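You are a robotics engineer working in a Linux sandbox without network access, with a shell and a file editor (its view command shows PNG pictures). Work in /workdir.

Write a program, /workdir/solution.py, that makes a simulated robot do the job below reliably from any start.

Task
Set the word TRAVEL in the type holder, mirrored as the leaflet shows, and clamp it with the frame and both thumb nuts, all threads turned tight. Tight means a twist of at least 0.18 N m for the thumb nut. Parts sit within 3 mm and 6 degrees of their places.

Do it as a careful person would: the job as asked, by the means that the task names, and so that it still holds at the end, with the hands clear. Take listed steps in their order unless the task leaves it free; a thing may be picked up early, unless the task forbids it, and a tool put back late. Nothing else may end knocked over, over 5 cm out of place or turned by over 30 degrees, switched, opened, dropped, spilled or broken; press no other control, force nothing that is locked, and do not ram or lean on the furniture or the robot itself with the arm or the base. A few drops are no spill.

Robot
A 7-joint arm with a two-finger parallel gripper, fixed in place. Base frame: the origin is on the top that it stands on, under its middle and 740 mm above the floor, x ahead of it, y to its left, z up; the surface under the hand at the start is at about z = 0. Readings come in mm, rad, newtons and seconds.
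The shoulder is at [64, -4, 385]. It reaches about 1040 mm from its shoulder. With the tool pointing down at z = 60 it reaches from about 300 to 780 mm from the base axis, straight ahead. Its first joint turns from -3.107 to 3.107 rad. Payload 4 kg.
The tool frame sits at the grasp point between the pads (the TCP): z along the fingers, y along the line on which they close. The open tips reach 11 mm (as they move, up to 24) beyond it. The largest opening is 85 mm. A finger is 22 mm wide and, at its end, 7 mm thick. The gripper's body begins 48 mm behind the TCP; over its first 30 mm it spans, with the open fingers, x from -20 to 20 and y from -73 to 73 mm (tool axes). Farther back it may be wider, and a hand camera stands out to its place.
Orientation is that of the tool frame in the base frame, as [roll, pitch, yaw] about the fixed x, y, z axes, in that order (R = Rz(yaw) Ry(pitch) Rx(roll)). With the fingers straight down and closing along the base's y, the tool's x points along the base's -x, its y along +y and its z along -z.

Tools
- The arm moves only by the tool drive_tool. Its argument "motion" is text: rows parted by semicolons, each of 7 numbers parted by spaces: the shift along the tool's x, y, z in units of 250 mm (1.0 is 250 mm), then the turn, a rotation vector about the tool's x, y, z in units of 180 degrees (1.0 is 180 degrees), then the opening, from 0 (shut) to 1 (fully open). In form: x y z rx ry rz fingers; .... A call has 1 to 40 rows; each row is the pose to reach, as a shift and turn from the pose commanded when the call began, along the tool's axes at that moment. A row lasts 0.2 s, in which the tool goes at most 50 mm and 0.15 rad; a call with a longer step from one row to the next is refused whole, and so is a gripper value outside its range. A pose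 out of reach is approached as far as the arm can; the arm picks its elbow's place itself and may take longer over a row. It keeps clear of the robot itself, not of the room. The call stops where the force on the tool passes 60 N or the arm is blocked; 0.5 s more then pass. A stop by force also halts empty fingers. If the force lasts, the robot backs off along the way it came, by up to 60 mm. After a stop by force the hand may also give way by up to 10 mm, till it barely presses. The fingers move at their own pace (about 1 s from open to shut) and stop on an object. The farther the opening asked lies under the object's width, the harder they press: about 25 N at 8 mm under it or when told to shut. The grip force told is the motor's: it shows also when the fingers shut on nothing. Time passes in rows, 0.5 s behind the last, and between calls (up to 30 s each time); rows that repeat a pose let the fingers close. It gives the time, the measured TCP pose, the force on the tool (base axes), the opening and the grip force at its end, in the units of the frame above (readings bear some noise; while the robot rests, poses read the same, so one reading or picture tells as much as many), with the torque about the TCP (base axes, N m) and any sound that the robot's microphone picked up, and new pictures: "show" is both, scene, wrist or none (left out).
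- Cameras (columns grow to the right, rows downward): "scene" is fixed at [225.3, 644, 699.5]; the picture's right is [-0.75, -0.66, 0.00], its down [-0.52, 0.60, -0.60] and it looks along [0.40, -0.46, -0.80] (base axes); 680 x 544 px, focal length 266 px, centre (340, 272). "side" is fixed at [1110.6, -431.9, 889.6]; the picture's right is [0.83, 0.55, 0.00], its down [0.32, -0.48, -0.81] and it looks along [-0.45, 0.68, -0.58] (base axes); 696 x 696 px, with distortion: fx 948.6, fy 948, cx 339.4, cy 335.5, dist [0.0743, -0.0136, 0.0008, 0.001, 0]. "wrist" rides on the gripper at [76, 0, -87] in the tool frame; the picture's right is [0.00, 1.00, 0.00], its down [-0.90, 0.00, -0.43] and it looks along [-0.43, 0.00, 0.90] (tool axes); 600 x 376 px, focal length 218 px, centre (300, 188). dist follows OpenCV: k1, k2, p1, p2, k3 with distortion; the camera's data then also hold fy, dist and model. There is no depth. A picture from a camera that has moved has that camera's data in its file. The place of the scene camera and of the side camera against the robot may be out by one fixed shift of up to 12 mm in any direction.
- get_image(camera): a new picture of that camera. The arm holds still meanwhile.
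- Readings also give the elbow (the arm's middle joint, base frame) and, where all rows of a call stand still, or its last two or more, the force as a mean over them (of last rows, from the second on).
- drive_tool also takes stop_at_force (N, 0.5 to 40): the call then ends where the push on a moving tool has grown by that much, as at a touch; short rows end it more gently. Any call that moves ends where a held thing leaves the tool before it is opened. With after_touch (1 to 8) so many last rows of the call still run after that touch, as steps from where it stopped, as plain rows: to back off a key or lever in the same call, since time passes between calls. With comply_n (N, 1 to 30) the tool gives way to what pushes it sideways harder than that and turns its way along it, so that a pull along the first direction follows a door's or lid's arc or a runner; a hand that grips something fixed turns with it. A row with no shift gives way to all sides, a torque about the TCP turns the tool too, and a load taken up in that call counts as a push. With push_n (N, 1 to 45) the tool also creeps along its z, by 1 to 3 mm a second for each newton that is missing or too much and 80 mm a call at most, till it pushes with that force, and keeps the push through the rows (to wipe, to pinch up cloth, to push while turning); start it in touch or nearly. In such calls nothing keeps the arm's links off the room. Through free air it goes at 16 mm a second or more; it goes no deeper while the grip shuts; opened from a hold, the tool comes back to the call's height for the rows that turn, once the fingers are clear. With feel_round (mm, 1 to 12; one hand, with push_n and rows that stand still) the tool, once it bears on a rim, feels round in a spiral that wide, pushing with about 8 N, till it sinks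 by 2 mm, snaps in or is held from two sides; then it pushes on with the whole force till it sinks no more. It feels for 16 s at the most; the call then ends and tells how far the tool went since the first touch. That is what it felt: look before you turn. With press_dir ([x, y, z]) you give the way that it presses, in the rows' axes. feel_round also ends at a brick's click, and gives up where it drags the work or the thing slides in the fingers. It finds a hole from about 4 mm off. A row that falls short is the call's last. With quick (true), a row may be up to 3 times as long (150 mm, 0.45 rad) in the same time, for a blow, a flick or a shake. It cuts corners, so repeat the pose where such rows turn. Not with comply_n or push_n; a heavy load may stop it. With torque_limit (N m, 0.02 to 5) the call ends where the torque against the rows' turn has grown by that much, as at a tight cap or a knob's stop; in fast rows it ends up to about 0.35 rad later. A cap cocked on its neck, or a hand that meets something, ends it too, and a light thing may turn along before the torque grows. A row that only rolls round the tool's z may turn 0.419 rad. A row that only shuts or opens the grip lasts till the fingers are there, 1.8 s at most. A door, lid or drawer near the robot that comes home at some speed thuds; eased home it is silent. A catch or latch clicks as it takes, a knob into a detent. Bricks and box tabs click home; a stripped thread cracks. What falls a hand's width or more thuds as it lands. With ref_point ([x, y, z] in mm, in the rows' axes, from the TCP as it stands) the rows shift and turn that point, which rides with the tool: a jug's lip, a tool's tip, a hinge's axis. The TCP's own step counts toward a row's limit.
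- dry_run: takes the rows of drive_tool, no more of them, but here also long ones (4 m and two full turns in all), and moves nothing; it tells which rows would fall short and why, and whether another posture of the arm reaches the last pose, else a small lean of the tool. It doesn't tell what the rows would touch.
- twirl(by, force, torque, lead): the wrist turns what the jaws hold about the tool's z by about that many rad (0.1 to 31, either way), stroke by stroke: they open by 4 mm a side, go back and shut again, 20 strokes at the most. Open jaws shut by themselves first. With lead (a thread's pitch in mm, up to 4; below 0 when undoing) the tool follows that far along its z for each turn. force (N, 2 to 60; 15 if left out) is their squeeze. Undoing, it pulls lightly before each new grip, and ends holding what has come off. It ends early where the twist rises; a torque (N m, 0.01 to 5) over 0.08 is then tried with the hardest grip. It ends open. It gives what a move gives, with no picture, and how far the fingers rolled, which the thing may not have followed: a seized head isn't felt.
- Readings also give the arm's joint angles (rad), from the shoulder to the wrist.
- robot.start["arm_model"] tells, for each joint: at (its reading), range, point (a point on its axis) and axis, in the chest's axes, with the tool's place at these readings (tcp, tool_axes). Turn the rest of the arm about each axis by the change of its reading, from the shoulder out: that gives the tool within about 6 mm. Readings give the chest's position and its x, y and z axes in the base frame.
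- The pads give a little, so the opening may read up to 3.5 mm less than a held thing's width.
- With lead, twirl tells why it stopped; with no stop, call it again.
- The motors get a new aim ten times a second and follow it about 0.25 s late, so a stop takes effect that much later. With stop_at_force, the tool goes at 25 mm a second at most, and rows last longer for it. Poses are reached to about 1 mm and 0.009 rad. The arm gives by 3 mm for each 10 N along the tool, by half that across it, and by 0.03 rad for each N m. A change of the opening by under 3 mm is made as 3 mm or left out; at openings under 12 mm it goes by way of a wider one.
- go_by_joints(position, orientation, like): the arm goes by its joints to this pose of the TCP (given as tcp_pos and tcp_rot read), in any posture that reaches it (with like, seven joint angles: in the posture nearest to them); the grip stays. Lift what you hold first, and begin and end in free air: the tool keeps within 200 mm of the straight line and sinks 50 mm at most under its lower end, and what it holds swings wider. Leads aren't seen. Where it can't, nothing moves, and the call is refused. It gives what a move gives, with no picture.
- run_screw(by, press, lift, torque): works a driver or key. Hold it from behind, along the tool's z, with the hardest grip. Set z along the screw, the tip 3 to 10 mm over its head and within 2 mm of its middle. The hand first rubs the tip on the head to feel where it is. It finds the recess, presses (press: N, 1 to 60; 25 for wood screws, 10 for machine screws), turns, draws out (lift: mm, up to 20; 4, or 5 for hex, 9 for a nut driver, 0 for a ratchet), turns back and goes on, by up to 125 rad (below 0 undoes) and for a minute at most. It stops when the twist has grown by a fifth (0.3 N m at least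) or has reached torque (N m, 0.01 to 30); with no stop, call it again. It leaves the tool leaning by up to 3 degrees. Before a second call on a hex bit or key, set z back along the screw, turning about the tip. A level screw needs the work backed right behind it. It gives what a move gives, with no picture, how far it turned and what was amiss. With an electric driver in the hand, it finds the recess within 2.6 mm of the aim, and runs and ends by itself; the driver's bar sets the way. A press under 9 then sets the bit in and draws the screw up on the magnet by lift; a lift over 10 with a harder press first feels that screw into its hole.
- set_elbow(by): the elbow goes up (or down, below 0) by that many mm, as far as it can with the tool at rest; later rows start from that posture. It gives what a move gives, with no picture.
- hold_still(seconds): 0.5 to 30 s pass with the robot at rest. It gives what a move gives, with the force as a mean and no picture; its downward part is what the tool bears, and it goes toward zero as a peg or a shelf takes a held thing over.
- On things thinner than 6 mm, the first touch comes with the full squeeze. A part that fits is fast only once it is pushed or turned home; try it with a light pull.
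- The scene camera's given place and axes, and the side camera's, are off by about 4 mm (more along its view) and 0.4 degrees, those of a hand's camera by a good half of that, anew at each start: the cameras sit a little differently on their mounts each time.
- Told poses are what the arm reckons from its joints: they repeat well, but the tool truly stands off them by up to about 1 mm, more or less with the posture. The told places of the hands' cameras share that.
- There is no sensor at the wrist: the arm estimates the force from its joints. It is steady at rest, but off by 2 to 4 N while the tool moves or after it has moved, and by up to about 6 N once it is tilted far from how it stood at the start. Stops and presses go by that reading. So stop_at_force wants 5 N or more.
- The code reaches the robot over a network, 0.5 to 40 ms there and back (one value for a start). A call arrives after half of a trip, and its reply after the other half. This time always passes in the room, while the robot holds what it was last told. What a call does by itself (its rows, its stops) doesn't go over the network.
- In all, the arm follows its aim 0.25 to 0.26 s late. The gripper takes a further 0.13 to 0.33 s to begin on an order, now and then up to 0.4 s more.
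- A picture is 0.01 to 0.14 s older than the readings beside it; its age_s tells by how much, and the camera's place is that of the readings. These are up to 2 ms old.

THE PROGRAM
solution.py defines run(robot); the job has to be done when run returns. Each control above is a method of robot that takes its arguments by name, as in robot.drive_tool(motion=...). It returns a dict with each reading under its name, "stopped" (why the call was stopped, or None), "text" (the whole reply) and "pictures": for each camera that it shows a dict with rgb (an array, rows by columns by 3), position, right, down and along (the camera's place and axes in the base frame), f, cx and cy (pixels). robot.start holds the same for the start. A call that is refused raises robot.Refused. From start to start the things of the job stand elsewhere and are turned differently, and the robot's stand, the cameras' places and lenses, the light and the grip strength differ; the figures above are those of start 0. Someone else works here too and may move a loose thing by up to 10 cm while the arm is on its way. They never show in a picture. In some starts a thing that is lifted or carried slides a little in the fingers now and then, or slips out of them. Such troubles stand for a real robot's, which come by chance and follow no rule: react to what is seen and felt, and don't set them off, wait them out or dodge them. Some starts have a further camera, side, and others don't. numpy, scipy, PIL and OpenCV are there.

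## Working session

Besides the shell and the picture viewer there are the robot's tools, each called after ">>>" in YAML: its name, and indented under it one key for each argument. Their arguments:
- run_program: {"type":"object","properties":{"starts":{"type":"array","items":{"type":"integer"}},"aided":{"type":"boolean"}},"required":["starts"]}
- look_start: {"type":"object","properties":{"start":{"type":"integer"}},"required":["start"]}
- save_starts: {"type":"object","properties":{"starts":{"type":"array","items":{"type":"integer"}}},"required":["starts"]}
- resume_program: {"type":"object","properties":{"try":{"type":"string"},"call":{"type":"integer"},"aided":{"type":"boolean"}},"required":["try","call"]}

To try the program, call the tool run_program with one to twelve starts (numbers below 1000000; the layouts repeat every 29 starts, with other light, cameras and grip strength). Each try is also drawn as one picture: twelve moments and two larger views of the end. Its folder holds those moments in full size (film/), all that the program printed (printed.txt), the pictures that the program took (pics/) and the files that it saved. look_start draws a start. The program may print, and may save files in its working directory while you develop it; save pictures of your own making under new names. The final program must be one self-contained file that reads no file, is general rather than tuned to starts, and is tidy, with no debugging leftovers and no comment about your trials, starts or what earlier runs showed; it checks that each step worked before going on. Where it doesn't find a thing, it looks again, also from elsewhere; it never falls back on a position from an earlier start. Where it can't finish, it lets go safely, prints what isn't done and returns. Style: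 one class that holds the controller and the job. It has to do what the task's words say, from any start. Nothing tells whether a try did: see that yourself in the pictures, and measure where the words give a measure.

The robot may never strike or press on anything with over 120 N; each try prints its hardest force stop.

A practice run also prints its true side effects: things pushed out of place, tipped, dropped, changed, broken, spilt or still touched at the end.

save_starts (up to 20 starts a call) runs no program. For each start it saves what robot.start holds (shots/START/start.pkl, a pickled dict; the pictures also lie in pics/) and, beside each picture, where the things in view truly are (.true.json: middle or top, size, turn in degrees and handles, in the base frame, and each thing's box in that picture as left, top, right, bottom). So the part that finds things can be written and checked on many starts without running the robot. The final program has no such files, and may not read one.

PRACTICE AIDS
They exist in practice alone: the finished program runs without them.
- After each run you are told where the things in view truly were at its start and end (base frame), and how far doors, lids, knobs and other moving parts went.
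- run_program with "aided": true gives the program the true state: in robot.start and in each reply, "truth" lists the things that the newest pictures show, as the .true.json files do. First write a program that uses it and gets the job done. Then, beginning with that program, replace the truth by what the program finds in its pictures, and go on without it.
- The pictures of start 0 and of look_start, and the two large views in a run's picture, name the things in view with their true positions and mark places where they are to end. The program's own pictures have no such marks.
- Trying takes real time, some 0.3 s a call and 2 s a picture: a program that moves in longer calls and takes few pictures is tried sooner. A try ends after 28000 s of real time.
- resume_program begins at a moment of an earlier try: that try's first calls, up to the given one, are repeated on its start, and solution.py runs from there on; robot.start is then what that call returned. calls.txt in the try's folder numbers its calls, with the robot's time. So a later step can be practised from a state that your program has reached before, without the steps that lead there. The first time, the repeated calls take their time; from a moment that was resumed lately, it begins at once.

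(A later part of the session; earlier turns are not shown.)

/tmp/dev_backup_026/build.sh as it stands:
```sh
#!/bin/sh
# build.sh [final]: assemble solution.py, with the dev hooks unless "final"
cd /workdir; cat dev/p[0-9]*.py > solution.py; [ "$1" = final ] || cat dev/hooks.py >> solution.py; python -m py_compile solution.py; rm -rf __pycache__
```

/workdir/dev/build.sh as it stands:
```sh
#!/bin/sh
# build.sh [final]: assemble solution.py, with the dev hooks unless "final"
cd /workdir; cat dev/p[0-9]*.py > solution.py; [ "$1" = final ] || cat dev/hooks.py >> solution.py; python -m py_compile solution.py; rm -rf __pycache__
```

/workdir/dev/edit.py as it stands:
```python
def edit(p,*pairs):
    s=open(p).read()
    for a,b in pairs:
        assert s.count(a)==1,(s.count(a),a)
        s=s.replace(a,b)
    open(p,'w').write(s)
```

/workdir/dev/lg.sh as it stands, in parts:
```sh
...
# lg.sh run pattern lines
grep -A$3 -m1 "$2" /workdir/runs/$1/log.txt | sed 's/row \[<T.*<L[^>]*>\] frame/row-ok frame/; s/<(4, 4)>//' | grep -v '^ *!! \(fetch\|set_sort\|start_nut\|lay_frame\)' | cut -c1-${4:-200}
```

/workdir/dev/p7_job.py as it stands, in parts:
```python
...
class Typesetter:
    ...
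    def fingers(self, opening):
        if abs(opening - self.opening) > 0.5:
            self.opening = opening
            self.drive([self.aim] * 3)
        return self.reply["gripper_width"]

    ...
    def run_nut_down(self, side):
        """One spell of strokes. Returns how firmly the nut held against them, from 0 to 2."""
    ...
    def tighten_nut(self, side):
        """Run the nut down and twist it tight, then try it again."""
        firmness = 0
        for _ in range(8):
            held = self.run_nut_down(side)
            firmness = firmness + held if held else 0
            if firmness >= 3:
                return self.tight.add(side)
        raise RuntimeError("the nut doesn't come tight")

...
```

```bash
cd /workdir && ls runs/035_start203/ && for s in 204 205 206 207 208 209 210 211 212; do echo == $s; grep "twirl \[" runs/035_start$s/log.txt | sed 's/.*\] \([0-9.]* [0-9.]* [0-9]* |.*\)/\1/' | cut -c1-170; done
```

```text
calls.txt
film
film.png
held.pkl
log.txt
pics
printed.txt
solution.py
state_0.pkl
state_112.pkl
state_134.pkl
state_157.pkl
state_180.pkl
state_19.pkl
state_204.pkl
state_246.pkl
state_300.pkl
state_326.pkl
state_354.pkl
state_407.pkl
state_85.pkl
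== 204
38.5 15.882 6 | None | ['mean force: [2.28, -1.31, 0.64]', 'fingers rolled: 15.882', 'strokes: 6']
38.5 15.882 6 | None | ['mean force: [1.13, 0.38, -0.87]', 'fingers rolled: 15.882', 'strokes: 6']
38.5 2.251 5 | the twist at the wrist rose to the torque asked for | ['mean force: [2.96, -0.36, 0.26]', 'fingers rolled: 2.251', 'strokes: 5', 'stopped: the twist at the
39.3 3.543 4 | the twist at the wrist rose to the torque asked for | ['mean force: [-0.18, 1.68, -0.72]', 'fingers rolled: 3.543', 'strokes: 4', 'stopped: the twist at th
38.5 16.232 6 | None | ['mean force: [0.17, 0.77, -0.18]', 'fingers rolled: 16.232', 'strokes: 6']
38.5 16.232 6 | None | ['mean force: [1.39, 0.23, 0.39]', 'fingers rolled: 16.232', 'strokes: 6']
38.5 0.541 2 | the twist at the wrist rose to the torque asked for | ['mean force: [1.38, -0.16, 1.01]', 'fingers rolled: 0.541', 'strokes: 2', 'stopped: the twist at the
38.5 0.035 2 | the twist at the wrist rose to the torque asked for | ['mean force: [1.13, 1.88, -0.18]', 'fingers rolled: 0.035', 'strokes: 2', 'stopped: the twist at the
== 205
38.9 15.882 6 | None | ['mean force: [0.7, -0.47, 2.09]', 'fingers rolled: 15.882', 'strokes: 6']
38.3 15.882 6 | None | ['mean force: [1.01, -0.06, 1.0]', 'fingers rolled: 15.882', 'strokes: 6']
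38.9 4.52 7 | the twist at the wrist rose to the torque asked for | ['mean force: [-1.06, 1.03, 2.3]', 'fingers rolled: 4.52', 'strokes: 7', 'stopped: the twist at the wr
38.9 3.526 5 | the twist at the wrist rose to the torque asked for | ['mean force: [0.46, 0.74, 1.15]', 'fingers rolled: 3.526', 'strokes: 5', 'stopped: the twist at the 
38.3 16.232 6 | None | ['mean force: [-0.27, -0.3, -0.67]', 'fingers rolled: 16.232', 'strokes: 6']
38.9 16.232 6 | None | ['mean force: [-0.55, -0.23, -0.01]', 'fingers rolled: 16.232', 'strokes: 6']
38.9 7.819 5 | the twist at the wrist rose to the torque asked for | ['mean force: [-0.32, 1.57, 1.9]', 'fingers rolled: 7.819', 'strokes: 5', 'stopped: the twist at the 
38.9 4.869 7 | the twist at the wrist rose to the torque asked for | ['mean force: [-1.49, -0.19, 1.57]', 'fingers rolled: 4.869', 'strokes: 7', 'stopped: the twist at th
== 206
38.9 15.359 6 | None | ['mean force: [1.45, -1.58, -0.09]', 'fingers rolled: 15.359', 'strokes: 6']
38.4 15.359 6 | None | ['mean force: [2.46, -0.55, -0.71]', 'fingers rolled: 15.359', 'strokes: 6']
39.3 2.129 4 | the twist at the wrist rose to the torque asked for | ['mean force: [2.2, -0.71, -1.11]', 'fingers rolled: 2.129', 'strokes: 4', 'stopped: the twist at the
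38.4 0.384 2 | the twist at the wrist rose to the torque asked for | ['mean force: [1.12, -1.79, -1.65]', 'fingers rolled: 0.384', 'strokes: 2', 'stopped: the twist at th
38.4 16.057 6 | None | ['mean force: [2.69, 0.55, -0.79]', 'fingers rolled: 16.057', 'strokes: 6']
38.9 16.057 6 | None | ['mean force: [1.58, -0.89, -1.01]', 'fingers rolled: 16.057', 'strokes: 6']
38.4 0.716 2 | the twist at the wrist rose to the torque asked for | ['mean force: [1.86, 0.17, -0.26]', 'fingers rolled: 0.716', 'strokes: 2', 'stopped: the twist at the
38.4 0.017 2 | the twist at the wrist rose to the torque asked for | ['mean force: [1.29, -0.7, -1.22]', 'fingers rolled: 0.017', 'strokes: 2', 'stopped: the twist at the
== 207
38.3 15.882 6 | None | ['mean force: [-0.23, -0.77, -0.41]', 'fingers rolled: 15.882', 'strokes: 6']
38.3 15.882 6 | None | ['mean force: [-0.65, 0.33, 0.12]', 'fingers rolled: 15.882', 'strokes: 6']
39.2 1.274 3 | the twist at the wrist rose to the torque asked for | ['mean force: [0.3, -1.78, -0.73]', 'fingers rolled: 1.274', 'strokes: 3', 'stopped: the twist at the
39.2 0.279 2 | the twist at the wrist rose to the torque asked for | ['mean force: [-0.1, -0.05, -0.72]', 'fingers rolled: 0.279', 'strokes: 2', 'stopped: the twist at th
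38.3 16.232 6 | None | ['mean force: [-0.22, -2.04, -1.49]', 'fingers rolled: 16.232', 'strokes: 6']
38.3 16.232 6 | None | ['mean force: [0.93, -0.8, -0.25]', 'fingers rolled: 16.232', 'strokes: 6']
38.3 1.501 4 | the twist at the wrist rose to the torque asked for | ['mean force: [0.05, -0.27, -0.37]', 'fingers rolled: 1.501', 'strokes: 4', 'stopped: the twist at th
38.3 6.842 6 | the twist at the wrist rose to the torque asked for | ['mean force: [0.07, -2.98, -1.55]', 'fingers rolled: 6.842', 'strokes: 6', 'stopped: the twist at th
== 208
38.1 15.359 6 | None | ['mean force: [-1.19, -0.95, 2.76]', 'fingers rolled: 15.359', 'strokes: 6']
38.7 15.359 6 | None | ['mean force: [-2.4, -1.21, 1.04]', 'fingers rolled: 15.359', 'strokes: 6']
38.5 2.601 3 | the twist at the wrist rose to the torque asked for | ['mean force: [0.41, 0.24, 0.75]', 'fingers rolled: 2.601', 'strokes: 3', 'stopped: the twist at the 
38.5 0.017 2 | the twist at the wrist rose to the torque asked for | ['mean force: [-1.62, -1.15, 2.61]', 'fingers rolled: 0.017', 'strokes: 2', 'stopped: the twist at th
38.1 16.057 6 | None | ['mean force: [0.27, -0.78, 2.76]', 'fingers rolled: 16.057', 'strokes: 6']
38.7 16.057 6 | None | ['mean force: [-0.2, -1.94, 2.13]', 'fingers rolled: 16.057', 'strokes: 6']
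38.5 0.838 2 | the twist at the wrist rose to the torque asked for | ['mean force: [-0.75, -0.14, 1.96]', 'fingers rolled: 0.838', 'strokes: 2', 'stopped: the twist at th
39.2 0.035 2 | the twist at the wrist rose to the torque asked for | ['mean force: [-1.05, -1.34, 1.49]', 'fingers rolled: 0.035', 'strokes: 2', 'stopped: the twist at th
== 209
38.4 15.708 6 | None | ['mean force: [-0.35, -0.42, 0.62]', 'fingers rolled: 15.708', 'strokes: 6']
38.4 15.708 6 | None | ['mean force: [-0.05, -0.51, 0.18]', 'fingers rolled: 15.708', 'strokes: 6']
38.4 2.304 5 | the twist at the wrist rose to the torque asked for | ['mean force: [0.0, -1.83, -0.09]', 'fingers rolled: 2.304', 'strokes: 5', 'stopped: the twist at the
38.4 3.142 4 | the twist at the wrist rose to the torque asked for | ['mean force: [-0.54, -0.4, 0.78]', 'fingers rolled: 3.142', 'strokes: 4', 'stopped: the twist at the
38.4 16.057 6 | None | ['mean force: [0.55, -0.4, -0.16]', 'fingers rolled: 16.057', 'strokes: 6']
38.8 16.057 6 | None | ['mean force: [0.42, -0.96, 0.55]', 'fingers rolled: 16.057', 'strokes: 6']
38.4 2.845 6 | the twist at the wrist rose to the torque asked for | ['mean force: [-0.32, -0.39, -0.51]', 'fingers rolled: 2.845', 'strokes: 6', 'stopped: the twist at t
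38.4 0.035 2 | the twist at the wrist rose to the torque asked for | ['mean force: [1.14, -1.18, 0.58]', 'fingers rolled: 0.035', 'strokes: 2', 'stopped: the twist at the
== 210
38.4 15.708 6 | None | ['mean force: [-0.14, 2.26, 1.18]', 'fingers rolled: 15.708', 'strokes: 6']
38.4 15.708 6 | None | ['mean force: [-0.02, 1.22, 0.15]', 'fingers rolled: 15.708', 'strokes: 6']
38.4 1.728 3 | the twist at the wrist rose to the torque asked for | ['mean force: [-1.28, 0.67, 0.33]', 'fingers rolled: 1.728', 'strokes: 3', 'stopped: the twist at the
38.4 4.608 4 | the twist at the wrist rose to the torque asked for | ['mean force: [-0.68, 1.64, 1.13]', 'fingers rolled: 4.608', 'strokes: 4', 'stopped: the twist at the
37.9 16.232 6 | None | ['mean force: [-0.01, 1.36, 1.24]', 'fingers rolled: 16.232', 'strokes: 6']
38.4 16.232 6 | None | ['mean force: [-0.58, 0.13, 0.92]', 'fingers rolled: 16.232', 'strokes: 6']
38.4 0.559 2 | the twist at the wrist rose to the torque asked for | ['mean force: [-1.01, 1.84, 0.55]', 'fingers rolled: 0.559', 'strokes: 2', 'stopped: the twist at the
39.2 0.279 2 | the twist at the wrist rose to the torque asked for | ['mean force: [-0.03, 0.36, 2.11]', 'fingers rolled: 0.279', 'strokes: 2', 'stopped: the twist at the
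== 211
38.2 15.533 6 | None | ['mean force: [-0.56, -0.55, -0.22]', 'fingers rolled: 15.533', 'strokes: 6']
38.9 15.533 6 | None | ['mean force: [1.08, -1.66, 0.91]', 'fingers rolled: 15.533', 'strokes: 6']
39.2 1.972 3 | the twist at the wrist rose to the torque asked for | ['mean force: [0.18, -0.92, 1.43]', 'fingers rolled: 1.972', 'strokes: 3', 'stopped: the twist at the
38.5 3.176 4 | the twist at the wrist rose to the torque asked for | ['mean force: [-0.05, -2.8, -0.06]', 'fingers rolled: 3.176', 'strokes: 4', 'stopped: the twist at th
38.9 16.057 6 | None | ['mean force: [0.61, -0.69, 2.62]', 'fingers rolled: 16.057', 'strokes: 6']
38.9 16.057 6 | None | ['mean force: [-0.01, -0.09, 1.34]', 'fingers rolled: 16.057', 'strokes: 6']
38.5 0.716 2 | the twist at the wrist rose to the torque asked for | ['mean force: [0.87, -0.19, 1.38]', 'fingers rolled: 0.716', 'strokes: 2', 'stopped: the twist at the
38.5 0.035 2 | the twist at the wrist rose to the torque asked for | ['mean force: [1.95, -0.98, 1.28]', 'fingers rolled: 0.035', 'strokes: 2', 'stopped: the twist at the
== 212
38.8 15.708 6 | None | ['mean force: [-0.25, 1.42, -0.41]', 'fingers rolled: 15.708', 'strokes: 6']
39.1 15.708 6 | None | ['mean force: [-0.04, 0.9, 1.12]', 'fingers rolled: 15.708', 'strokes: 6']
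39.5 12.985 8 | the twist at the wrist rose to the torque asked for | ['mean force: [-0.08, 1.27, -0.3]', 'fingers rolled: 12.985', 'strokes: 8', 'stopped: the twist at t
39.1 12.566 7 | None | ['mean force: [-1.06, 1.07, -0.1]', 'fingers rolled: 12.566', 'strokes: 7']
38.8 16.232 6 | None | ['mean force: [-1.07, 0.95, 0.17]', 'fingers rolled: 16.232', 'strokes: 6']
38.8 16.232 6 | None | ['mean force: [-0.49, 0.69, 0.76]', 'fingers rolled: 16.232', 'strokes: 6']
39.5 13.107 7 | None | ['mean force: [-0.4, 1.5, 0.97]', 'fingers rolled: 13.107', 'strokes: 7']
39.1 3.875 5 | the twist at the wrist rose to the torque asked for | ['mean force: [-0.58, 0.49, -0.06]', 'fingers rolled: 3.875', 'strokes: 5', 'stopped: the twist at th
```

```bash
cd /workdir; grep -n twirl runs/035_start203/calls.txt | cut -c1-260
```

```text
305:305 657.5 s twirl
309:309 732.9 s twirl
314:314 809.8 s twirl
319:319 868.8 s twirl
358:358 1004.1 s twirl
365:365 1083.9 s twirl
371:371 1177.4 s twirl
377:377 1253.8 s twirl
383:383 1333.2 s twirl
389:389 1415.0 s twirl
394:394 1495.8 s twirl
400:400 1582.9 s twirl
411:411 1640.2 s twirl
416:416 1710.4 s twirl
```

```bash
cd /workdir && cat dev/exp_nut.py | head -60; grep -h "twirl \[" runs/0[23]*/log.txt | sed 's/.*\] \([0-9.]* [0-9.]* [0-9]* |[^|]*\)|.*/\1/' | awk '{ $1=""; print }' | sed 's/ [0-9.]* \([0-9]*\) |/ \1 |/' | sort | uniq -c | sort -k3 | head -60
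```

```text
import numpy as np, json
def run(robot):
    P=json.load(open('/workdir/dev/exp.json'))
    def rows(R,**k):
        r=robot.drive_tool(motion='; '.join(f"{x/250:.5f} {y/250:.5f} {z/250:.5f} 0 0 {a/180:.5f} {g/85:.4f}" for x,y,z,a,g in R),**k); return r
    def show(n,r): print(n,r['tcp_pos'],'F',r['wrist_force'],'M',r['moment'],'w',r['gripper_width'],'q7',r['joint angles'][6],(r['stopped'] or '')[:45])
    def nut():
        t=robot.get_image(camera='wrist')['truth']; t=t['things'] if isinstance(t,dict) else t
        print('  nut',[(x['centre'],x['tilt'],x.get('yaw',x.get('turn'))) for x in t if 'nut' in x['name'] and x['centre'][1]<700])
    for dx,dy in P['offs']:
        show('off',rows([(dx,dy,0,0,0)]*3))
        r=rows([(0,0,k,0,0) for k in range(1,13)],stop_at_force=5); show('touch',r); nut()
        for n in P['turns']:
            r=rows([(0,0,a/360,a,0) for a in np.arange(7,n+1,7)]); show(f'turn{n}',r)
        nut()
        r=rows([(0,0,-k*0.7,0,0) for k in range(1,12)],stop_at_force=9); show('pull',r); nut()
        if r['stopped']: break
        for n in P['turns']: r=rows([(0,0,0,-a,0) for a in np.arange(7,n+1,7)])
    for k in range(P['twirls']):
        r=robot.twirl(by=25,force=15,torque=0.35,lead=1); show('twirl',r); print('  ',[l for l in r['text'].split('\n') if ':' not in l[:16]][:3]); nut()
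      1  [537.2, -105.4, 58.2] 38.5 | None | ['mean force: [1.81, -0.19, 2.86]', 'fingers rolled: 8.378', 'strokes: 8']
      1  [537.3, -105.4, 59.1] 38.5 | None | ['mean force: [0.42, -0.03, 0.59]', 'fingers rolled: 11.013', 'strokes: 7']
      1  [537.4, -105.5, 59.2] 39.5 | the twist at the wrist rose to the torque asked for | ['mean force: [2.14, -0.68, 0.25]', 'fingers rolled: 5.306', 'strokes: 6', 'stopped: the twist at the wrist rose to the torque asked for']
      1  [537.5, -105.5, 60.4] 38.7 | None | ['mean force: [3.6, -0.39, 3.05]', 'fingers rolled: 12.566', 'strokes: 5']
      1  [537.3, -105.6, 58.5] 38.5 | None | ['mean force: [2.19, -1.19, 0.85]', 'fingers rolled: 7.261', 'strokes: 6']
      1  [537.2, -105.9, 58.2] 25.5 | the arm has no room for the strokes | ['fingers rolled: 0.035', 'strokes: 5', 'stopped: the arm has no room for the strokes']
      1  [537.4, -106.1, 58.4] 38.7 | None | ['mean force: [1.64, 0.06, 0.47]', 'fingers rolled: 6.126', 'strokes: 8']
      1  [538.1, -106.4, 62.2] 38.7 | None | ['mean force: [2.55, -2.18, 0.16]', 'fingers rolled: 16.232', 'strokes: 6']
      1  [502.2, -140.9, 58.0] 38.8 | the twist at the wrist rose to the torque asked for | ['mean force: [0.73, 1.85, -0.41]', 'fingers rolled: 2.862', 'strokes: 5', 'stopped: the twist at the wrist rose to the torque asked for']
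      1  [501.8, -141.1, 58.3] 38.8 | None | ['mean force: [0.0, 2.37, -0.21]', 'fingers rolled: 12.566', 'strokes: 5']
      1  [502.3, -141.2, 58.2] 38.8 | the twist at the wrist rose to the torque asked for | ['mean force: [-0.53, 2.99, -0.08]', 'fingers rolled: 5.114', 'strokes: 7', 'stopped: the twist at the wrist rose to the torque asked for']
      1  [502.2, -141.3, 61.0] 38.8 | None | ['mean force: [2.44, 1.18, 1.14]', 'fingers rolled: 16.232', 'strokes: 6']
      1  [502.5, -141.5, 57.6] 38.4 | the twist at the wrist rose to the torque asked for | ['mean force: [1.39, 1.44, 1.55]', 'fingers rolled: 4.259', 'strokes: 4', 'stopped: the twist at the wrist rose to the torque asked for']
      1  [501.6, -141.7, 58.1] 38.4 | None | ['mean force: [0.0, 1.44, 1.66]', 'fingers rolled: 10.28', 'strokes: 6']
      1  [544.3, -454.2, 58.3] 38.3 | the twist at the wrist rose to the torque asked for | ['mean force: [-1.38, 0.63, -1.29]', 'fingers rolled: 3.019', 'strokes: 4', 'stopped: the twist at the wrist rose to the torque asked for']
      1  [544.3, -454.5, 58.8] 38.3 | the twist at the wrist rose to the torque asked for | ['mean force: [-0.79, 1.34, 0.53]', 'fingers rolled: 4.276', 'strokes: 4', 'stopped: the twist at the wrist rose to the torque asked for']
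      1  [544.2, -454.6, 59.7] 38.3 | None | ['mean force: [-0.74, 0.13, 0.39]', 'fingers rolled: 12.566', 'strokes: 5']
      1  [544.4, -455.3, 61.5] 38.9 | None | ['mean force: [-2.34, 1.61, 0.2]', 'fingers rolled: 15.708', 'strokes: 6']
      1  [635.4, -6.3, 57.7] 38.4 | the twist at the wrist rose to the torque asked for | ['mean force: [0.24, -1.09, 1.21]', 'fingers rolled: 0.384', 'strokes: 2', 'stopped: the twist at the wrist rose to the torque asked for']
      1  [636.1, -6.3, 59.2] 38.8 | None | ['mean force: [1.27, 2.29, 1.06]', 'fingers rolled: 12.566', 'strokes: 5']
      1  [635.8, -6.8, 58.1] 38.4 | the twist at the wrist rose to the torque asked for | ['mean force: [0.97, 0.92, 1.18]', 'fingers rolled: 4.695', 'strokes: 5', 'stopped: the twist at the wrist rose to the torque asked for']
      1  [636.0, -6.8, 61.9] 38.8 | None | ['mean force: [0.15, 1.3, 1.43]', 'fingers rolled: 15.882', 'strokes: 6']
      1  [572.9, -70.2, 59.8] 38.8 | the twist at the wrist rose to the torque asked for | ['mean force: [0.8, -0.95, 0.48]', 'fingers rolled: 1.152', 'strokes: 4', 'stopped: the twist at the wrist rose to the torque asked for']
      1  [572.2, -70.3, 60.0] 38.8 | the twist at the wrist rose to the torque asked for | ['mean force: [-0.21, -0.52, 1.2]', 'fingers rolled: 4.259', 'strokes: 4', 'stopped: the twist at the wrist rose to the torque asked for']
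      1  [572.2, -70.8, 61.3] 38.5 | None | ['mean force: [0.33, -1.11, 0.07]', 'fingers rolled: 12.566', 'strokes: 5']
      1  [572.7, -71.2, 62.3] 38.8 | None | ['mean force: [0.25, -1.22, 0.01]', 'fingers rolled: 16.057', 'strokes: 6']
      1  [671.8, 28.4, 56.6] 38.5 | the twist at the wrist rose to the torque asked for | ['mean force: [3.31, 0.33, 2.59]', 'fingers rolled: 4.136', 'strokes: 6', 'stopped: the twist at the wrist rose to the torque asked for']
      1  [671.5, 28.5, 57.6] 38.5 | None | ['mean force: [4.31, 0.46, 0.73]', 'fingers rolled: 8.5', 'strokes: 7']
      1  [670.8, 28.5, 61.4] 38.7 | None | ['mean force: [3.63, -0.81, -0.71]', 'fingers rolled: 15.882', 'strokes: 6']
      1  [671.3, 28.8, 59.3] 38.5 | None | ['mean force: [2.9, 0.57, 2.62]', 'fingers rolled: 12.566', 'strokes: 5']
      1  [672.0, 28.9, 55.9] 38.5 | the twist at the wrist rose to the torque asked for | ['mean force: [2.78, -0.17, -0.59]', 'fingers rolled: 4.712', 'strokes: 4', 'stopped: the twist at the wrist rose to the torque asked for']
      1  [459.9, 593.6, 64.8] [ 52. 81. -22. 27. 22. 74. 154.] 25.6 -9.076 4 | it has come off its thread and is still held | ['fingers rolled: -9.076', 'strokes: 4', 'stopped: it has come off its thread and is still held']
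      1  [707.2, 63.0, 60.6] 38.5 | the twist at the wrist rose to the torque asked for | ['mean force: [0.67, -0.28, -0.42]', 'fingers rolled: 4.712', 'strokes: 4', 'stopped: the twist at the wrist rose to the torque asked for']
      1  [707.0, 63.1, 63.2] 38.5 | None | ['mean force: [0.14, -0.6, -1.33]', 'fingers rolled: 15.708', 'strokes: 6']
      1  [707.0, 63.2, 61.0] 38.5 | None | ['mean force: [-1.04, -0.53, -0.58]', 'fingers rolled: 12.566', 'strokes: 5']
      1  [707.1, 63.6, 60.5] 38.5 | the twist at the wrist rose to the torque asked for | ['mean force: [0.5, -0.68, 0.0]', 'fingers rolled: 1.047', 'strokes: 3', 'stopped: the twist at the wrist rose to the torque asked for']
      1  10 | None
      2  9 | None
      8  8 | None
     15  7 | None
    196  6 | None
      1  4 | it turns too hard, or the strokes slip, at about 0.32 N m
      1  6 | it turns too hard, or the strokes slip, at about 0.32 N m
      1  8 | it turns too hard, or the strokes slip, at about 0.33 N m
      1  9 | the twist at the wrist rose to the torque asked for
      4  8 | the twist at the wrist rose to the torque asked for
      7  6 | the twist at the wrist rose to the torque asked for
     13  7 | the twist at the wrist rose to the torque asked for
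     21  5 | the twist at the wrist rose to the torque asked for
     25  3 | the twist at the wrist rose to the torque asked for
     33  4 | the twist at the wrist rose to the torque asked for
     55  2 | the twist at the wrist rose to the torque asked for
```

```bash
cd /workdir && sed -n 296,545p dev/p7_job.py
```

```text
    def levels_at(self, place):
        """The heights on which a thing near this place may rest."""
        levels = set(self.surface(place + ring(10, 0, 8)))
        levels |= {floor for top, floor in ((0, BOARD_TOP), (SLOT_TOP, SLOT_FLOOR)) if top in levels}
        return sorted(levels)

    def lump_at(self, place, kind="spot", sure=1.0):
        return SimpleNamespace(kind=kind, pose=shift(*place[:2], self.surface([place])[0]), sure=sure)

    def spots_in(self, views, middle, size):
        """Small brass things in a square of the table, each with how sure it is."""
        side = spread(-size, size, 3.0)
        points = grid(side, side, [0]) + [middle[0], middle[1], 0]
        brass = map_table(views, [view.stuff[..., 0] for view in views],
                          points + np.outer(self.surface(points) + 12, [0, 0, 1]), self.leaflet)
        plain = map_table(views, [plain_wood(view, self.wood) for view in views], points, self.leaflet)
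        brass, plain = (np.nan_to_num(values).reshape(len(side), -1) for values in (brass, plain))
        blob = cv2.GaussianBlur(brass, (0, 0), 2) - cv2.GaussianBlur(brass, (0, 0), 7)
        sure = blob * (0.1 + cv2.GaussianBlur(plain, (0, 0), 9))
        peaks = np.flatnonzero((blob == cv2.dilate(blob, np.ones((11, 11)))) & (blob > 0.2))
        peaks = peaks[box_distance(apply(inverse(self.holder), points[peaks]), [WORK_AREA]) < 0]
        spots = [self.lump_at(points[index], sure=sure.flat[index]) for index in peaks]
        fixed = [*self.row, *self.nuts.values()]
        return [spot for spot in spots if all(gap_to(part, centre_of(spot)) > 14 for part in fixed)]

    def survey(self, afresh):
        """Look over the whole work area, each time from other places, and note the brass things and the frame.

        Unless it is done afresh, a part that still lies in its place keeps the kind that was read.
        """
        views = self.overlook(STRETCHES, (0, 45, -45)[self.surveys % 3])
        self.surveys += 1
        known = [] if afresh else [part for part in self.loose if part.kind not in ("spot", "frame", "other")]
        self.loose = [next((part for part in known if gap_to(part, centre_of(spot)) < 10), spot)
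                      for spot in self.spots_in(views, apply(self.holder, WORK_AREA.mean(0)), 560)]
        if not self.frame:
            self.loose += [SimpleNamespace(kind="frame", pose=pose) for pose in self.frames_in(views, 0.35)[:1]]

    def frames_in(self, views, least):
        """The poses at which these pictures seem to show the frame, the likeliest first."""
        finds = [find_frame(view, self.wood, self.leaflet, z) for view, z in product(views, (0, 20, 40))]
        return [pose for pose, score in sorted(finds, key=lambda find: -find[1]) if score > least]

    def recognise(self, views, place):
        """The kind and pose of the upright sort or flat nut at this place, or None."""
        levels, shape = self.levels_at(place), SORT
        kind, pose, score = read_sort(views, place, levels)
        if score < 0.8:
            kind, (shape, pose, score) = "nut", fit_nut(views, place, levels)
            if score < 1.2:
                return None
        foot = apply(pose, shape_of(kind).cloud)[:, 2].min()
        if foot < levels[-1] + 3.5:
            pose[2, 3] += min(levels, key=lambda z: abs(z - foot)) - foot
        fit = fit_glyph(views, pose, kind, (0, 1, 5)) if shape is SORT else fit_edges(views, pose, shape, (2,), (0, 1))
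        return kind, fit[0]

    def recognise_fallen(self, views, place):
        """Look at a thing from all sides: the kind and pose if it is a fallen sort or nut, or None."""
        rest = self.levels_at(place)[-1] - 4
        if fit_fallen(views, place[:2], rest)[2] < 0.5:
            return None
        middle = np.r_[place[:2], rest + 10]
        more = [self.view_near(middle + offset, middle + ring(25, 0, 6), (0, 30)) for offset in ring(70, 145, 4)]
        kind, pose, score = fit_fallen(views + [view for view in more if view], place[:2], rest)
        return (kind, pose) if score > 0.65 else None

    def examine(self, place):
        """Look closely at a place and renew what is known of the brass things there. Returns them, nearest first."""
        top = self.surface(place + ring(25, 0, 8)).max()
        views = self.stereo(np.r_[place[:2], 0] + ring(35, top + 13, 8), 145)
        spots = [spot for spot in self.spots_in(views, place, 90) if gap_to(spot, place) < 48]
        spots.sort(key=lambda spot: gap_to(spot, place))
        self.loose = [part for part in self.loose if part.kind == "frame" or gap_to(part, place) > 36
                      and all(gap_to(part, centre_of(spot)) > 16 for spot in spots)] + spots
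        for spot in spots:
            seen = self.recognise(views, centre_of(spot))
            if seen is None and gap_to(spot, place) < 20:
                seen = self.recognise_fallen(views, centre_of(spot))
            if seen:
                self.loose = [part for part in self.loose if part.kind != seen[0] or part.kind not in GLYPHS]
                spot.kind, spot.pose = seen
        return spots

    def examine_frame(self, frame):
        """Measure the frame afresh near where it was seen last. Returns it in a list, if it is still there."""
        views = self.stereo(apply(frame.pose, grid([-118, 118], [-22, 22], [13])), 220)
        starts = [frame.pose] + self.frames_in(views, 0.1)
        fits = [fit_edges(views, start, FRAME, (10, 6, 4, 3, 2, 2), range(6)) for start in starts]
        fits = [(share, pose) for pose, _, share in fits
                if share > 0.55 and pose[2, 3] > -9 and frame_shows(views, pose)]
        if not fits:
            self.forget(frame)
            return []
        frame.pose = pose = max(fits, key=lambda fit: fit[0])[1]
        if pose[2, 3] < 3.5 and pose[2, 2] > 0.999:
            frame.pose = fit_edges(views, level(*pose[:2, 3], 0, heading(pose[:3, 0])), FRAME, (2, 2))[0]
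        return [frame]

    def forget(self, part):
        self.loose = [other for other in self.loose if other is not part]

    def look_at(self, part):
        """Returns what is now known to lie where the part was seen last."""
        try:
            return self.examine_frame(part) if part.kind == "frame" else self.examine(centre_of(part))
        except RuntimeError as trouble:
            print(f"Passing a thing over: {trouble}.")
            self.forget(part)
            self.loose.append(self.lump_at(centre_of(part), "other"))
            return []

    def candidates(self, kind, doubtful):
        """The things that may be a part of this kind, the likeliest group of them."""
        spots = [part for part in self.loose if part.kind == "spot" and kind != "frame"]
        return ([part for part in self.loose if part.kind == kind]
                or [spot for spot in spots if spot.sure > 0.15]
                or [part for part in self.loose if part.kind == "sort" and kind in GLYPHS]
                or sorted(spots, key=lambda spot: -spot.sure)[:doubtful])

    def find(self, kind):
        """A loose part of this kind, freshly measured; for a letter it may be a fallen sort, yet to be read."""
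        surveys, fresh, visited = 0, [], []
        for _ in range(80):
            parts = self.candidates(kind, doubtful=min(surveys, 1))
            for part in fresh:
                if part.kind != "spot" and any(part is other for other in parts):
                    return part
            if parts:
                nearest = min(parts, key=lambda part: gap_to(part, self.stance))
                visited.append(centre_of(nearest))
                fresh = self.look_at(nearest)
                for part in fresh:
                    if part.kind == "spot" and any(gap_to(part, place) < 20 for place in visited):
                        part.kind = "other"
            elif surveys < 3:
                self.survey(afresh=surveys > 1)
                surveys, visited = surveys + 1, []
            else:
                break
        raise RuntimeError(f"no {kind} is to be found")

    # ------------------------------------------------------------ checking the work

    def read_row(self, views):
        """The sorts that stand rightly in the slot, from the word's first letter on."""
        row = []
        for index, letter in enumerate(WORD):
            seat = self.holder @ shift(seat_x(index), 0, SLOT_FLOOR)
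            fits = [fit_glyph(views, seat @ shift(x), letter) for x in (0, -2.5, -5)]
            pose, score = max(fits, key=lambda fit: fit[1])
            off = inverse(seat) @ pose
            x, y, z = off[:3, 3]
            if score < 0.8 or not -7 < x < 4 or abs(y) > 3.5 or not -7 < z < 4 or abs(heading(off[:3, 0])) > 5:
                break
            pose[2, 3] = SLOT_FLOOR
            row.append(SimpleNamespace(kind=letter, pose=fit_glyph(views, pose, letter, (0, 1, 5))[0]))
        return row

    def frame_sits(self, views):
        seat, holes = self.holder @ shift(z=BAR_TOP), grid([-STUD_X, STUD_X], [0], [0])
        self.frame.pose, _, share = fit_edges(views, seat, FRAME, (6, 4, 3, 2, 2), range(6))
        off = apply(inverse(seat) @ self.frame.pose, holes) - holes
        in_place = share > 0.45 and box_distance(off, [box(3, 3, (-6, 3.5))]).max() < 0
        return frame_shows(views, seat) and (in_place or bool(self.nuts))

    def nut_stands_high(self, views, side):
        starts = [self.holder @ shift(side * STUD_X, 0, z) for z in (NUT_SEAT, STUD_TOP)]
        pose, _, share = max((fit_edges(views, start, NUT, (6, 4, 3, 2, 2), (0, 1, 2)) for start in starts),
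                             key=lambda fit: fit[2])
        if share > 0.5:
            self.nuts[side].pose = pose
        return share > 0.5 and pose[2, 3] > NUT_SEAT + 2.8

    def check_holder(self):
        """Look at the holder, again if something seems amiss, and note what is rightly set in it."""
        reach, height = (115, 150) if self.frame else (60, 130)
        for rise in (0, 30, 60):
            views = self.stereo(apply(self.holder, grid([-reach, reach], [-20, 20], [45])), height + rise)
            unseated = self.frame and not self.frame_sits(views)
            row = self.row if unseated or self.nuts else self.read_row(views)
            high = {side for side in self.nuts if self.nut_stands_high(views, side)} & self.tight
            if len(row) >= len(self.row) and not unseated and not high:
                break
        self.loose += self.row[len(row):]
        self.row, self.tight = row, self.tight - high
        if unseated:
            self.loose.append(self.frame)
            self.frame = None
        self.loose = [part for part in self.loose if all(gap_to(part, centre_of(sort)) > 12 for sort in row)
                      or part.kind == "frame"]

    # ------------------------------------------------------------ picking up and setting down

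    def misses(self, stance):
        """How often a grip near this stance, closing in about the same direction, has failed."""
        return sum(np.linalg.norm((stance - other)[:3]) < 30 and abs(wrap(2 * (stance - other)[3])) < 80
                   for other in self.missed)

    def access(self, stance, width, cloud):
        """The opening with which the hand gets down to this stance best, and a cost; None if it can't."""
        tool = tool_pose(stance)
        if not (reachable(stance, 2) and reachable(raised(stance, 45), 2) and lowest(tool, width + 10) > 0.5):
            return None
        gaps = {extra: min(descent_clearance(tool, width + extra, cloud), 4) for extra in (6, 12)}
        extra = max(gaps, key=lambda extra: gaps[extra] + extra / 8)
        if gaps[extra] < 1 or clearance(tool, width, cloud) < 1:
            return None
        tightness = (4 - gaps[extra]) + (12 - extra) / 4
        return width + extra, tightness + MISS_COST * self.misses(stance) + strain(stance) / 100

    def pick(self, part, stance, width, opening):
        """Take the part with the hand at this stance, which counts as a miss until the part is held."""
        self.missed.append(stance)
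        self.ready_fingers(opening)
        self.travel(raised(stance, 32))
        if self.lower_to(stance[2], force=8, step=3) > 1.8 or not width - 3 < self.fingers(0) < opening - 3:
            self.fingers(opening)
            raise RuntimeError(f"the fingers didn't get hold of the {part.kind}")
        self.missed.pop()
        self.forget(part)
        self.held = part
        part.width, part.taken = width, stance
        part.grip = inverse(tool_pose(stance)) @ part.pose
        part.grip[::2, 3] = (inverse(self.tool) @ part.pose)[::2, 3]
        self.rise(45)

    def release(self):
        part, self.held = self.held, None
        part.pose = self.tool @ part.grip
        self.fingers(max(part.width, self.reply["gripper_width"]) + 8)
        self.rise(30)
        return part

    def set_down(self, stance):
        """Put the held part on the table, with the hand near this stance."""
        self.travel(raised(stance, 34))
        if self.lower_to(stance[2] - 4) > 17:
            raise RuntimeError(f"something is in the way of the {self.held.kind}")
        part = self.release()
        self.loose.append(self.lump_at(centre_of(part)) if part.kind == "sort" else part)

    def bare_places(self, part):
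        """Stretch by stretch: points of the table, and how much bare table lies around each."""
        xs, ys = spread(-450, 330, 3), spread(-230, 130, 3)
        points = apply(self.holder, grid(xs, ys, [0]))
        nearest = np.clip(apply(inverse(self.holder), centre_of(part))[0] - 80, -350, 0)
        for x in (nearest, -350, -120, 60):
            views = [view for aside in (-50, 50) for view in self.overlook([(x, (-190, 20), 300, 150)], aside)]
            plain = map_table(views, [plain_wood(view, self.wood) for view in views], points, self.leaflet)
```

```bash
cd /workdir && python - <<'E'
exec(open('dev/edit.py').read())
edit('dev/p7_job.py',('''        for _ in range(8):
            held = self.run_nut_down(side)
            firmness = firmness + held if held else 0
''','''        for spell in range(10):
            held = self.run_nut_down(side)
            # Three spells outrun the thread: a free spell before that shows a mere catch, after that slipping fingers.
            firmness = firmness + held if held or spell > 2 else 0
'''))
E
sh dev/build.sh; awk 'length>120' dev/p7_job.py
for s in 207 210 212 206; do echo == $s; grep -B7 -A9 '^!!' runs/035_start$s/log.txt | cut -c1-190 | head -42; done
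```

```text
== 207
      -> [<R [-287.6, -181.0, 0.0] -98.5>] 
    -> <R [-287.6, -181.0, 0.0] -98.5> 
    pick [<R [-287.6, -181.0, 0.0] -98.5>, [490.9, -400.0, 33.8, -53.5, 0.0], 20, 32] t=146 call=86 pic=34
      feel [[0, 0, -31.94]] t=154 call=90 pic=34
      -> -0.10 tcp(H) [-286.6, -175.6, 33.7] F(H) [-0.1, -3.2, -0.1] w 31.7 
    !! pick: the fingers didn't get hold of the R
  !! fetch: the fingers didn't get hold of the R
!! set_sort: the fingers didn't get hold of the R
recover [] t=161 call=93 pic=34
check_holder [] t=162 call=94 pic=34
-> None row [<T [39.7, 0.1, 30.0] -1.4>] frame None nuts [] tight set()
set_sort [] t=168 call=99 pic=36
  fetch [R, <(4, 4)>] t=168 call=99 pic=36
    find [R] t=168 call=99 pic=36
      examine [[494.2, -404.4, 13.6]] t=168 call=99 pic=36
      -> [] 
      examine [[416.0, -376.7, 14.5]] t=172 call=103 pic=38
== 210
  feel [[0, 0, -21.10]] t=401 call=213 pic=62
  -> 17.64 tcp(H) [-7.2, 0.1, 83.7] F(H) [0.2, -0.3, -2.0] w 36.0 stopped in row 6: the force on the tool 
  measure_held [] t=403 call=215 pic=62
  -> None grip [3.53, 0.0, 44.24] pitch -1.4
  feel [[0, 0, -20.97]] t=404 call=217 pic=63
      STOP stopped in row 5: the held thing left the tool; the commanded pose is now the measured one 22.8
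  !! feel: the frame has left the fingers
!! lay_frame: the frame has left the fingers
recover [] t=406 call=218 pic=63
lay_frame [] t=407 call=219 pic=63
  fetch [frame, <(4, 4)>] t=407 call=219 pic=63
    find [frame] t=407 call=219 pic=63
      examine_frame [<frame [1.2, 0.0, 35.7] 0.1>] t=407 call=219 pic=63
      -> [<frame [0.2, -1.0, 28.2] 179.9>] 
    -> <frame [0.2, -1.0, 28.2] 179.9> 
    shift_part [<frame [0.2, -1.0, 28.2] 179.9>, <(4, 4)>] t=415 call=224 pic=65
      pick [<frame [0.2, -1.0, 28.2] 179.9>, [451.2, 400.2, 71.6, 89.9, 0.0], 36, 53.20] t=422 call=228 pic=67
        feel [[0, 0, -32.00]] t=430 call=230 pic=67
        -> -0.04 tcp(H) [-0.2, 4.3, 71.6] F(H) [-0.2, -0.2, 1.3] w 53.2 
      !! pick: the fingers didn't get hold of the frame
    !! shift_part: the fingers didn't get hold of the frame
  !! fetch: the fingers didn't get hold of the frame
!! lay_frame: the fingers didn't get hold of the frame
recover [] t=437 call=233 pic=67
lay_frame [] t=438 call=234 pic=67
  fetch [frame, <(4, 4)>] t=438 call=234 pic=67
    find [frame] t=438 call=234 pic=67
      examine_frame [<frame [0.2, -1.0, 28.2] 179.9>] t=438 call=234 pic=67
      -> [<frame [0.6, -0.8, 29.0] -179.9>] 
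    -> <frame [0.6, -0.8, 29.0] -179.9> 
    shift_part [<frame [0.6, -0.8, 29.0] -179.9>, <(4, 4)>] t=446 call=239 pic=69
      pick [<frame [0.6, -0.8, 29.0] -179.9>, [450.2, 430.7, 71.8, 90.0, -15.0], 36, 53.80] t=452 call=243 pic=71
== 212
    -> <nut [42.1, -92.9, 0.0] -90.0> 
    pick [<nut [42.1, -92.9, 0.0] -90.0>, [547.7, 441.5, 27.4, 45.0, 0.0], 26, 38] t=855 call=317 pic=82
      feel [[0, 0, -31.95]] t=863 call=321 pic=82
      -> -0.45 tcp(H) [42.1, -92.9, 26.9] F(H) [0.9, 1.0, 0.9] w 37.6 
      STOP stopped in row 4: the held thing left the tool; the commanded pose is now the measured one 0.0
    !! pick: the nut has left the fingers
  !! fetch: the nut has left the fingers
!! start_nut: the nut has left the fingers
recover [] t=869 call=324 pic=82
check_holder [] t=870 call=325 pic=82
-> None row [<T [40.9, 0.1, 30.0] -0.2>, <R [24.8, 0.3, 30.0] 0.0>, <A [8.8, 0.6, 30.0] -0.2>, <V [-7.3, -0.0, 30.0] -0.2>, <E [-23.2, 0.4, 30.0] -0.0>, <L [-39.4, 0.5, 30.0] 0.1>] frame <fr
start_nut [-1] t=877 call=330 pic=84
  fetch [nut, <(4, 4)>] t=877 call=330 pic=84
    find [nut] t=877 call=330 pic=84
      examine [[547.8, 441.5, 14.5]] t=877 call=330 pic=84
      -> [<nut [9.2, -116.7, 14.0] -90.0 fallen>] 
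    -> <nut [9.2, -116.7, 14.0] -90.0 fallen> 
== 206
      -> [<V [-326.0, 54.9, 0.0] -56.5>] 
    -> <V [-326.0, 54.9, 0.0] -56.5> 
    pick [<V [-326.0, 54.9, 0.0] -56.5>, [397.0, 170.3, 33.8, 33.6, 0.0], 20, 32] t=225 call=131 pic=42
      feel [[0, 0, -32.06]] t=234 call=135 pic=42
      -> -0.30 tcp(H) [-329.2, 59.9, 33.5] F(H) [-1.3, -0.8, 1.1] w 31.9 
      POSTURE [ 30.  46.  -0. 111.   1.  22.  12.] [38. 52. -0. 93.  1. 35. 22.]
      STOP the held thing left the tool; the commanded pose is now the measured one 0.0
!! set_sort: the V has left the fingers
recover [] t=241 call=139 pic=42
check_holder [] t=243 call=141 pic=42
-> None row [<T [41.0, 0.5, 30.0] -0.3>, <R [24.9, 0.6, 30.0] 0.1>, <A [8.3, 0.5, 30.0] -0.0>] frame None nuts [] tight set()
set_sort [] t=250 call=146 pic=44
  fetch [V, <(4, 4)>] t=250 call=146 pic=44
    find [V] t=250 call=146 pic=44
      examine [[429.2, 218.3, 14.5]] t=250 call=146 pic=44
      -> [<V [-305.4, 39.4, 0.0] -65.4>] 
    -> <V [-305.4, 39.4, 0.0] -65.4> 
```

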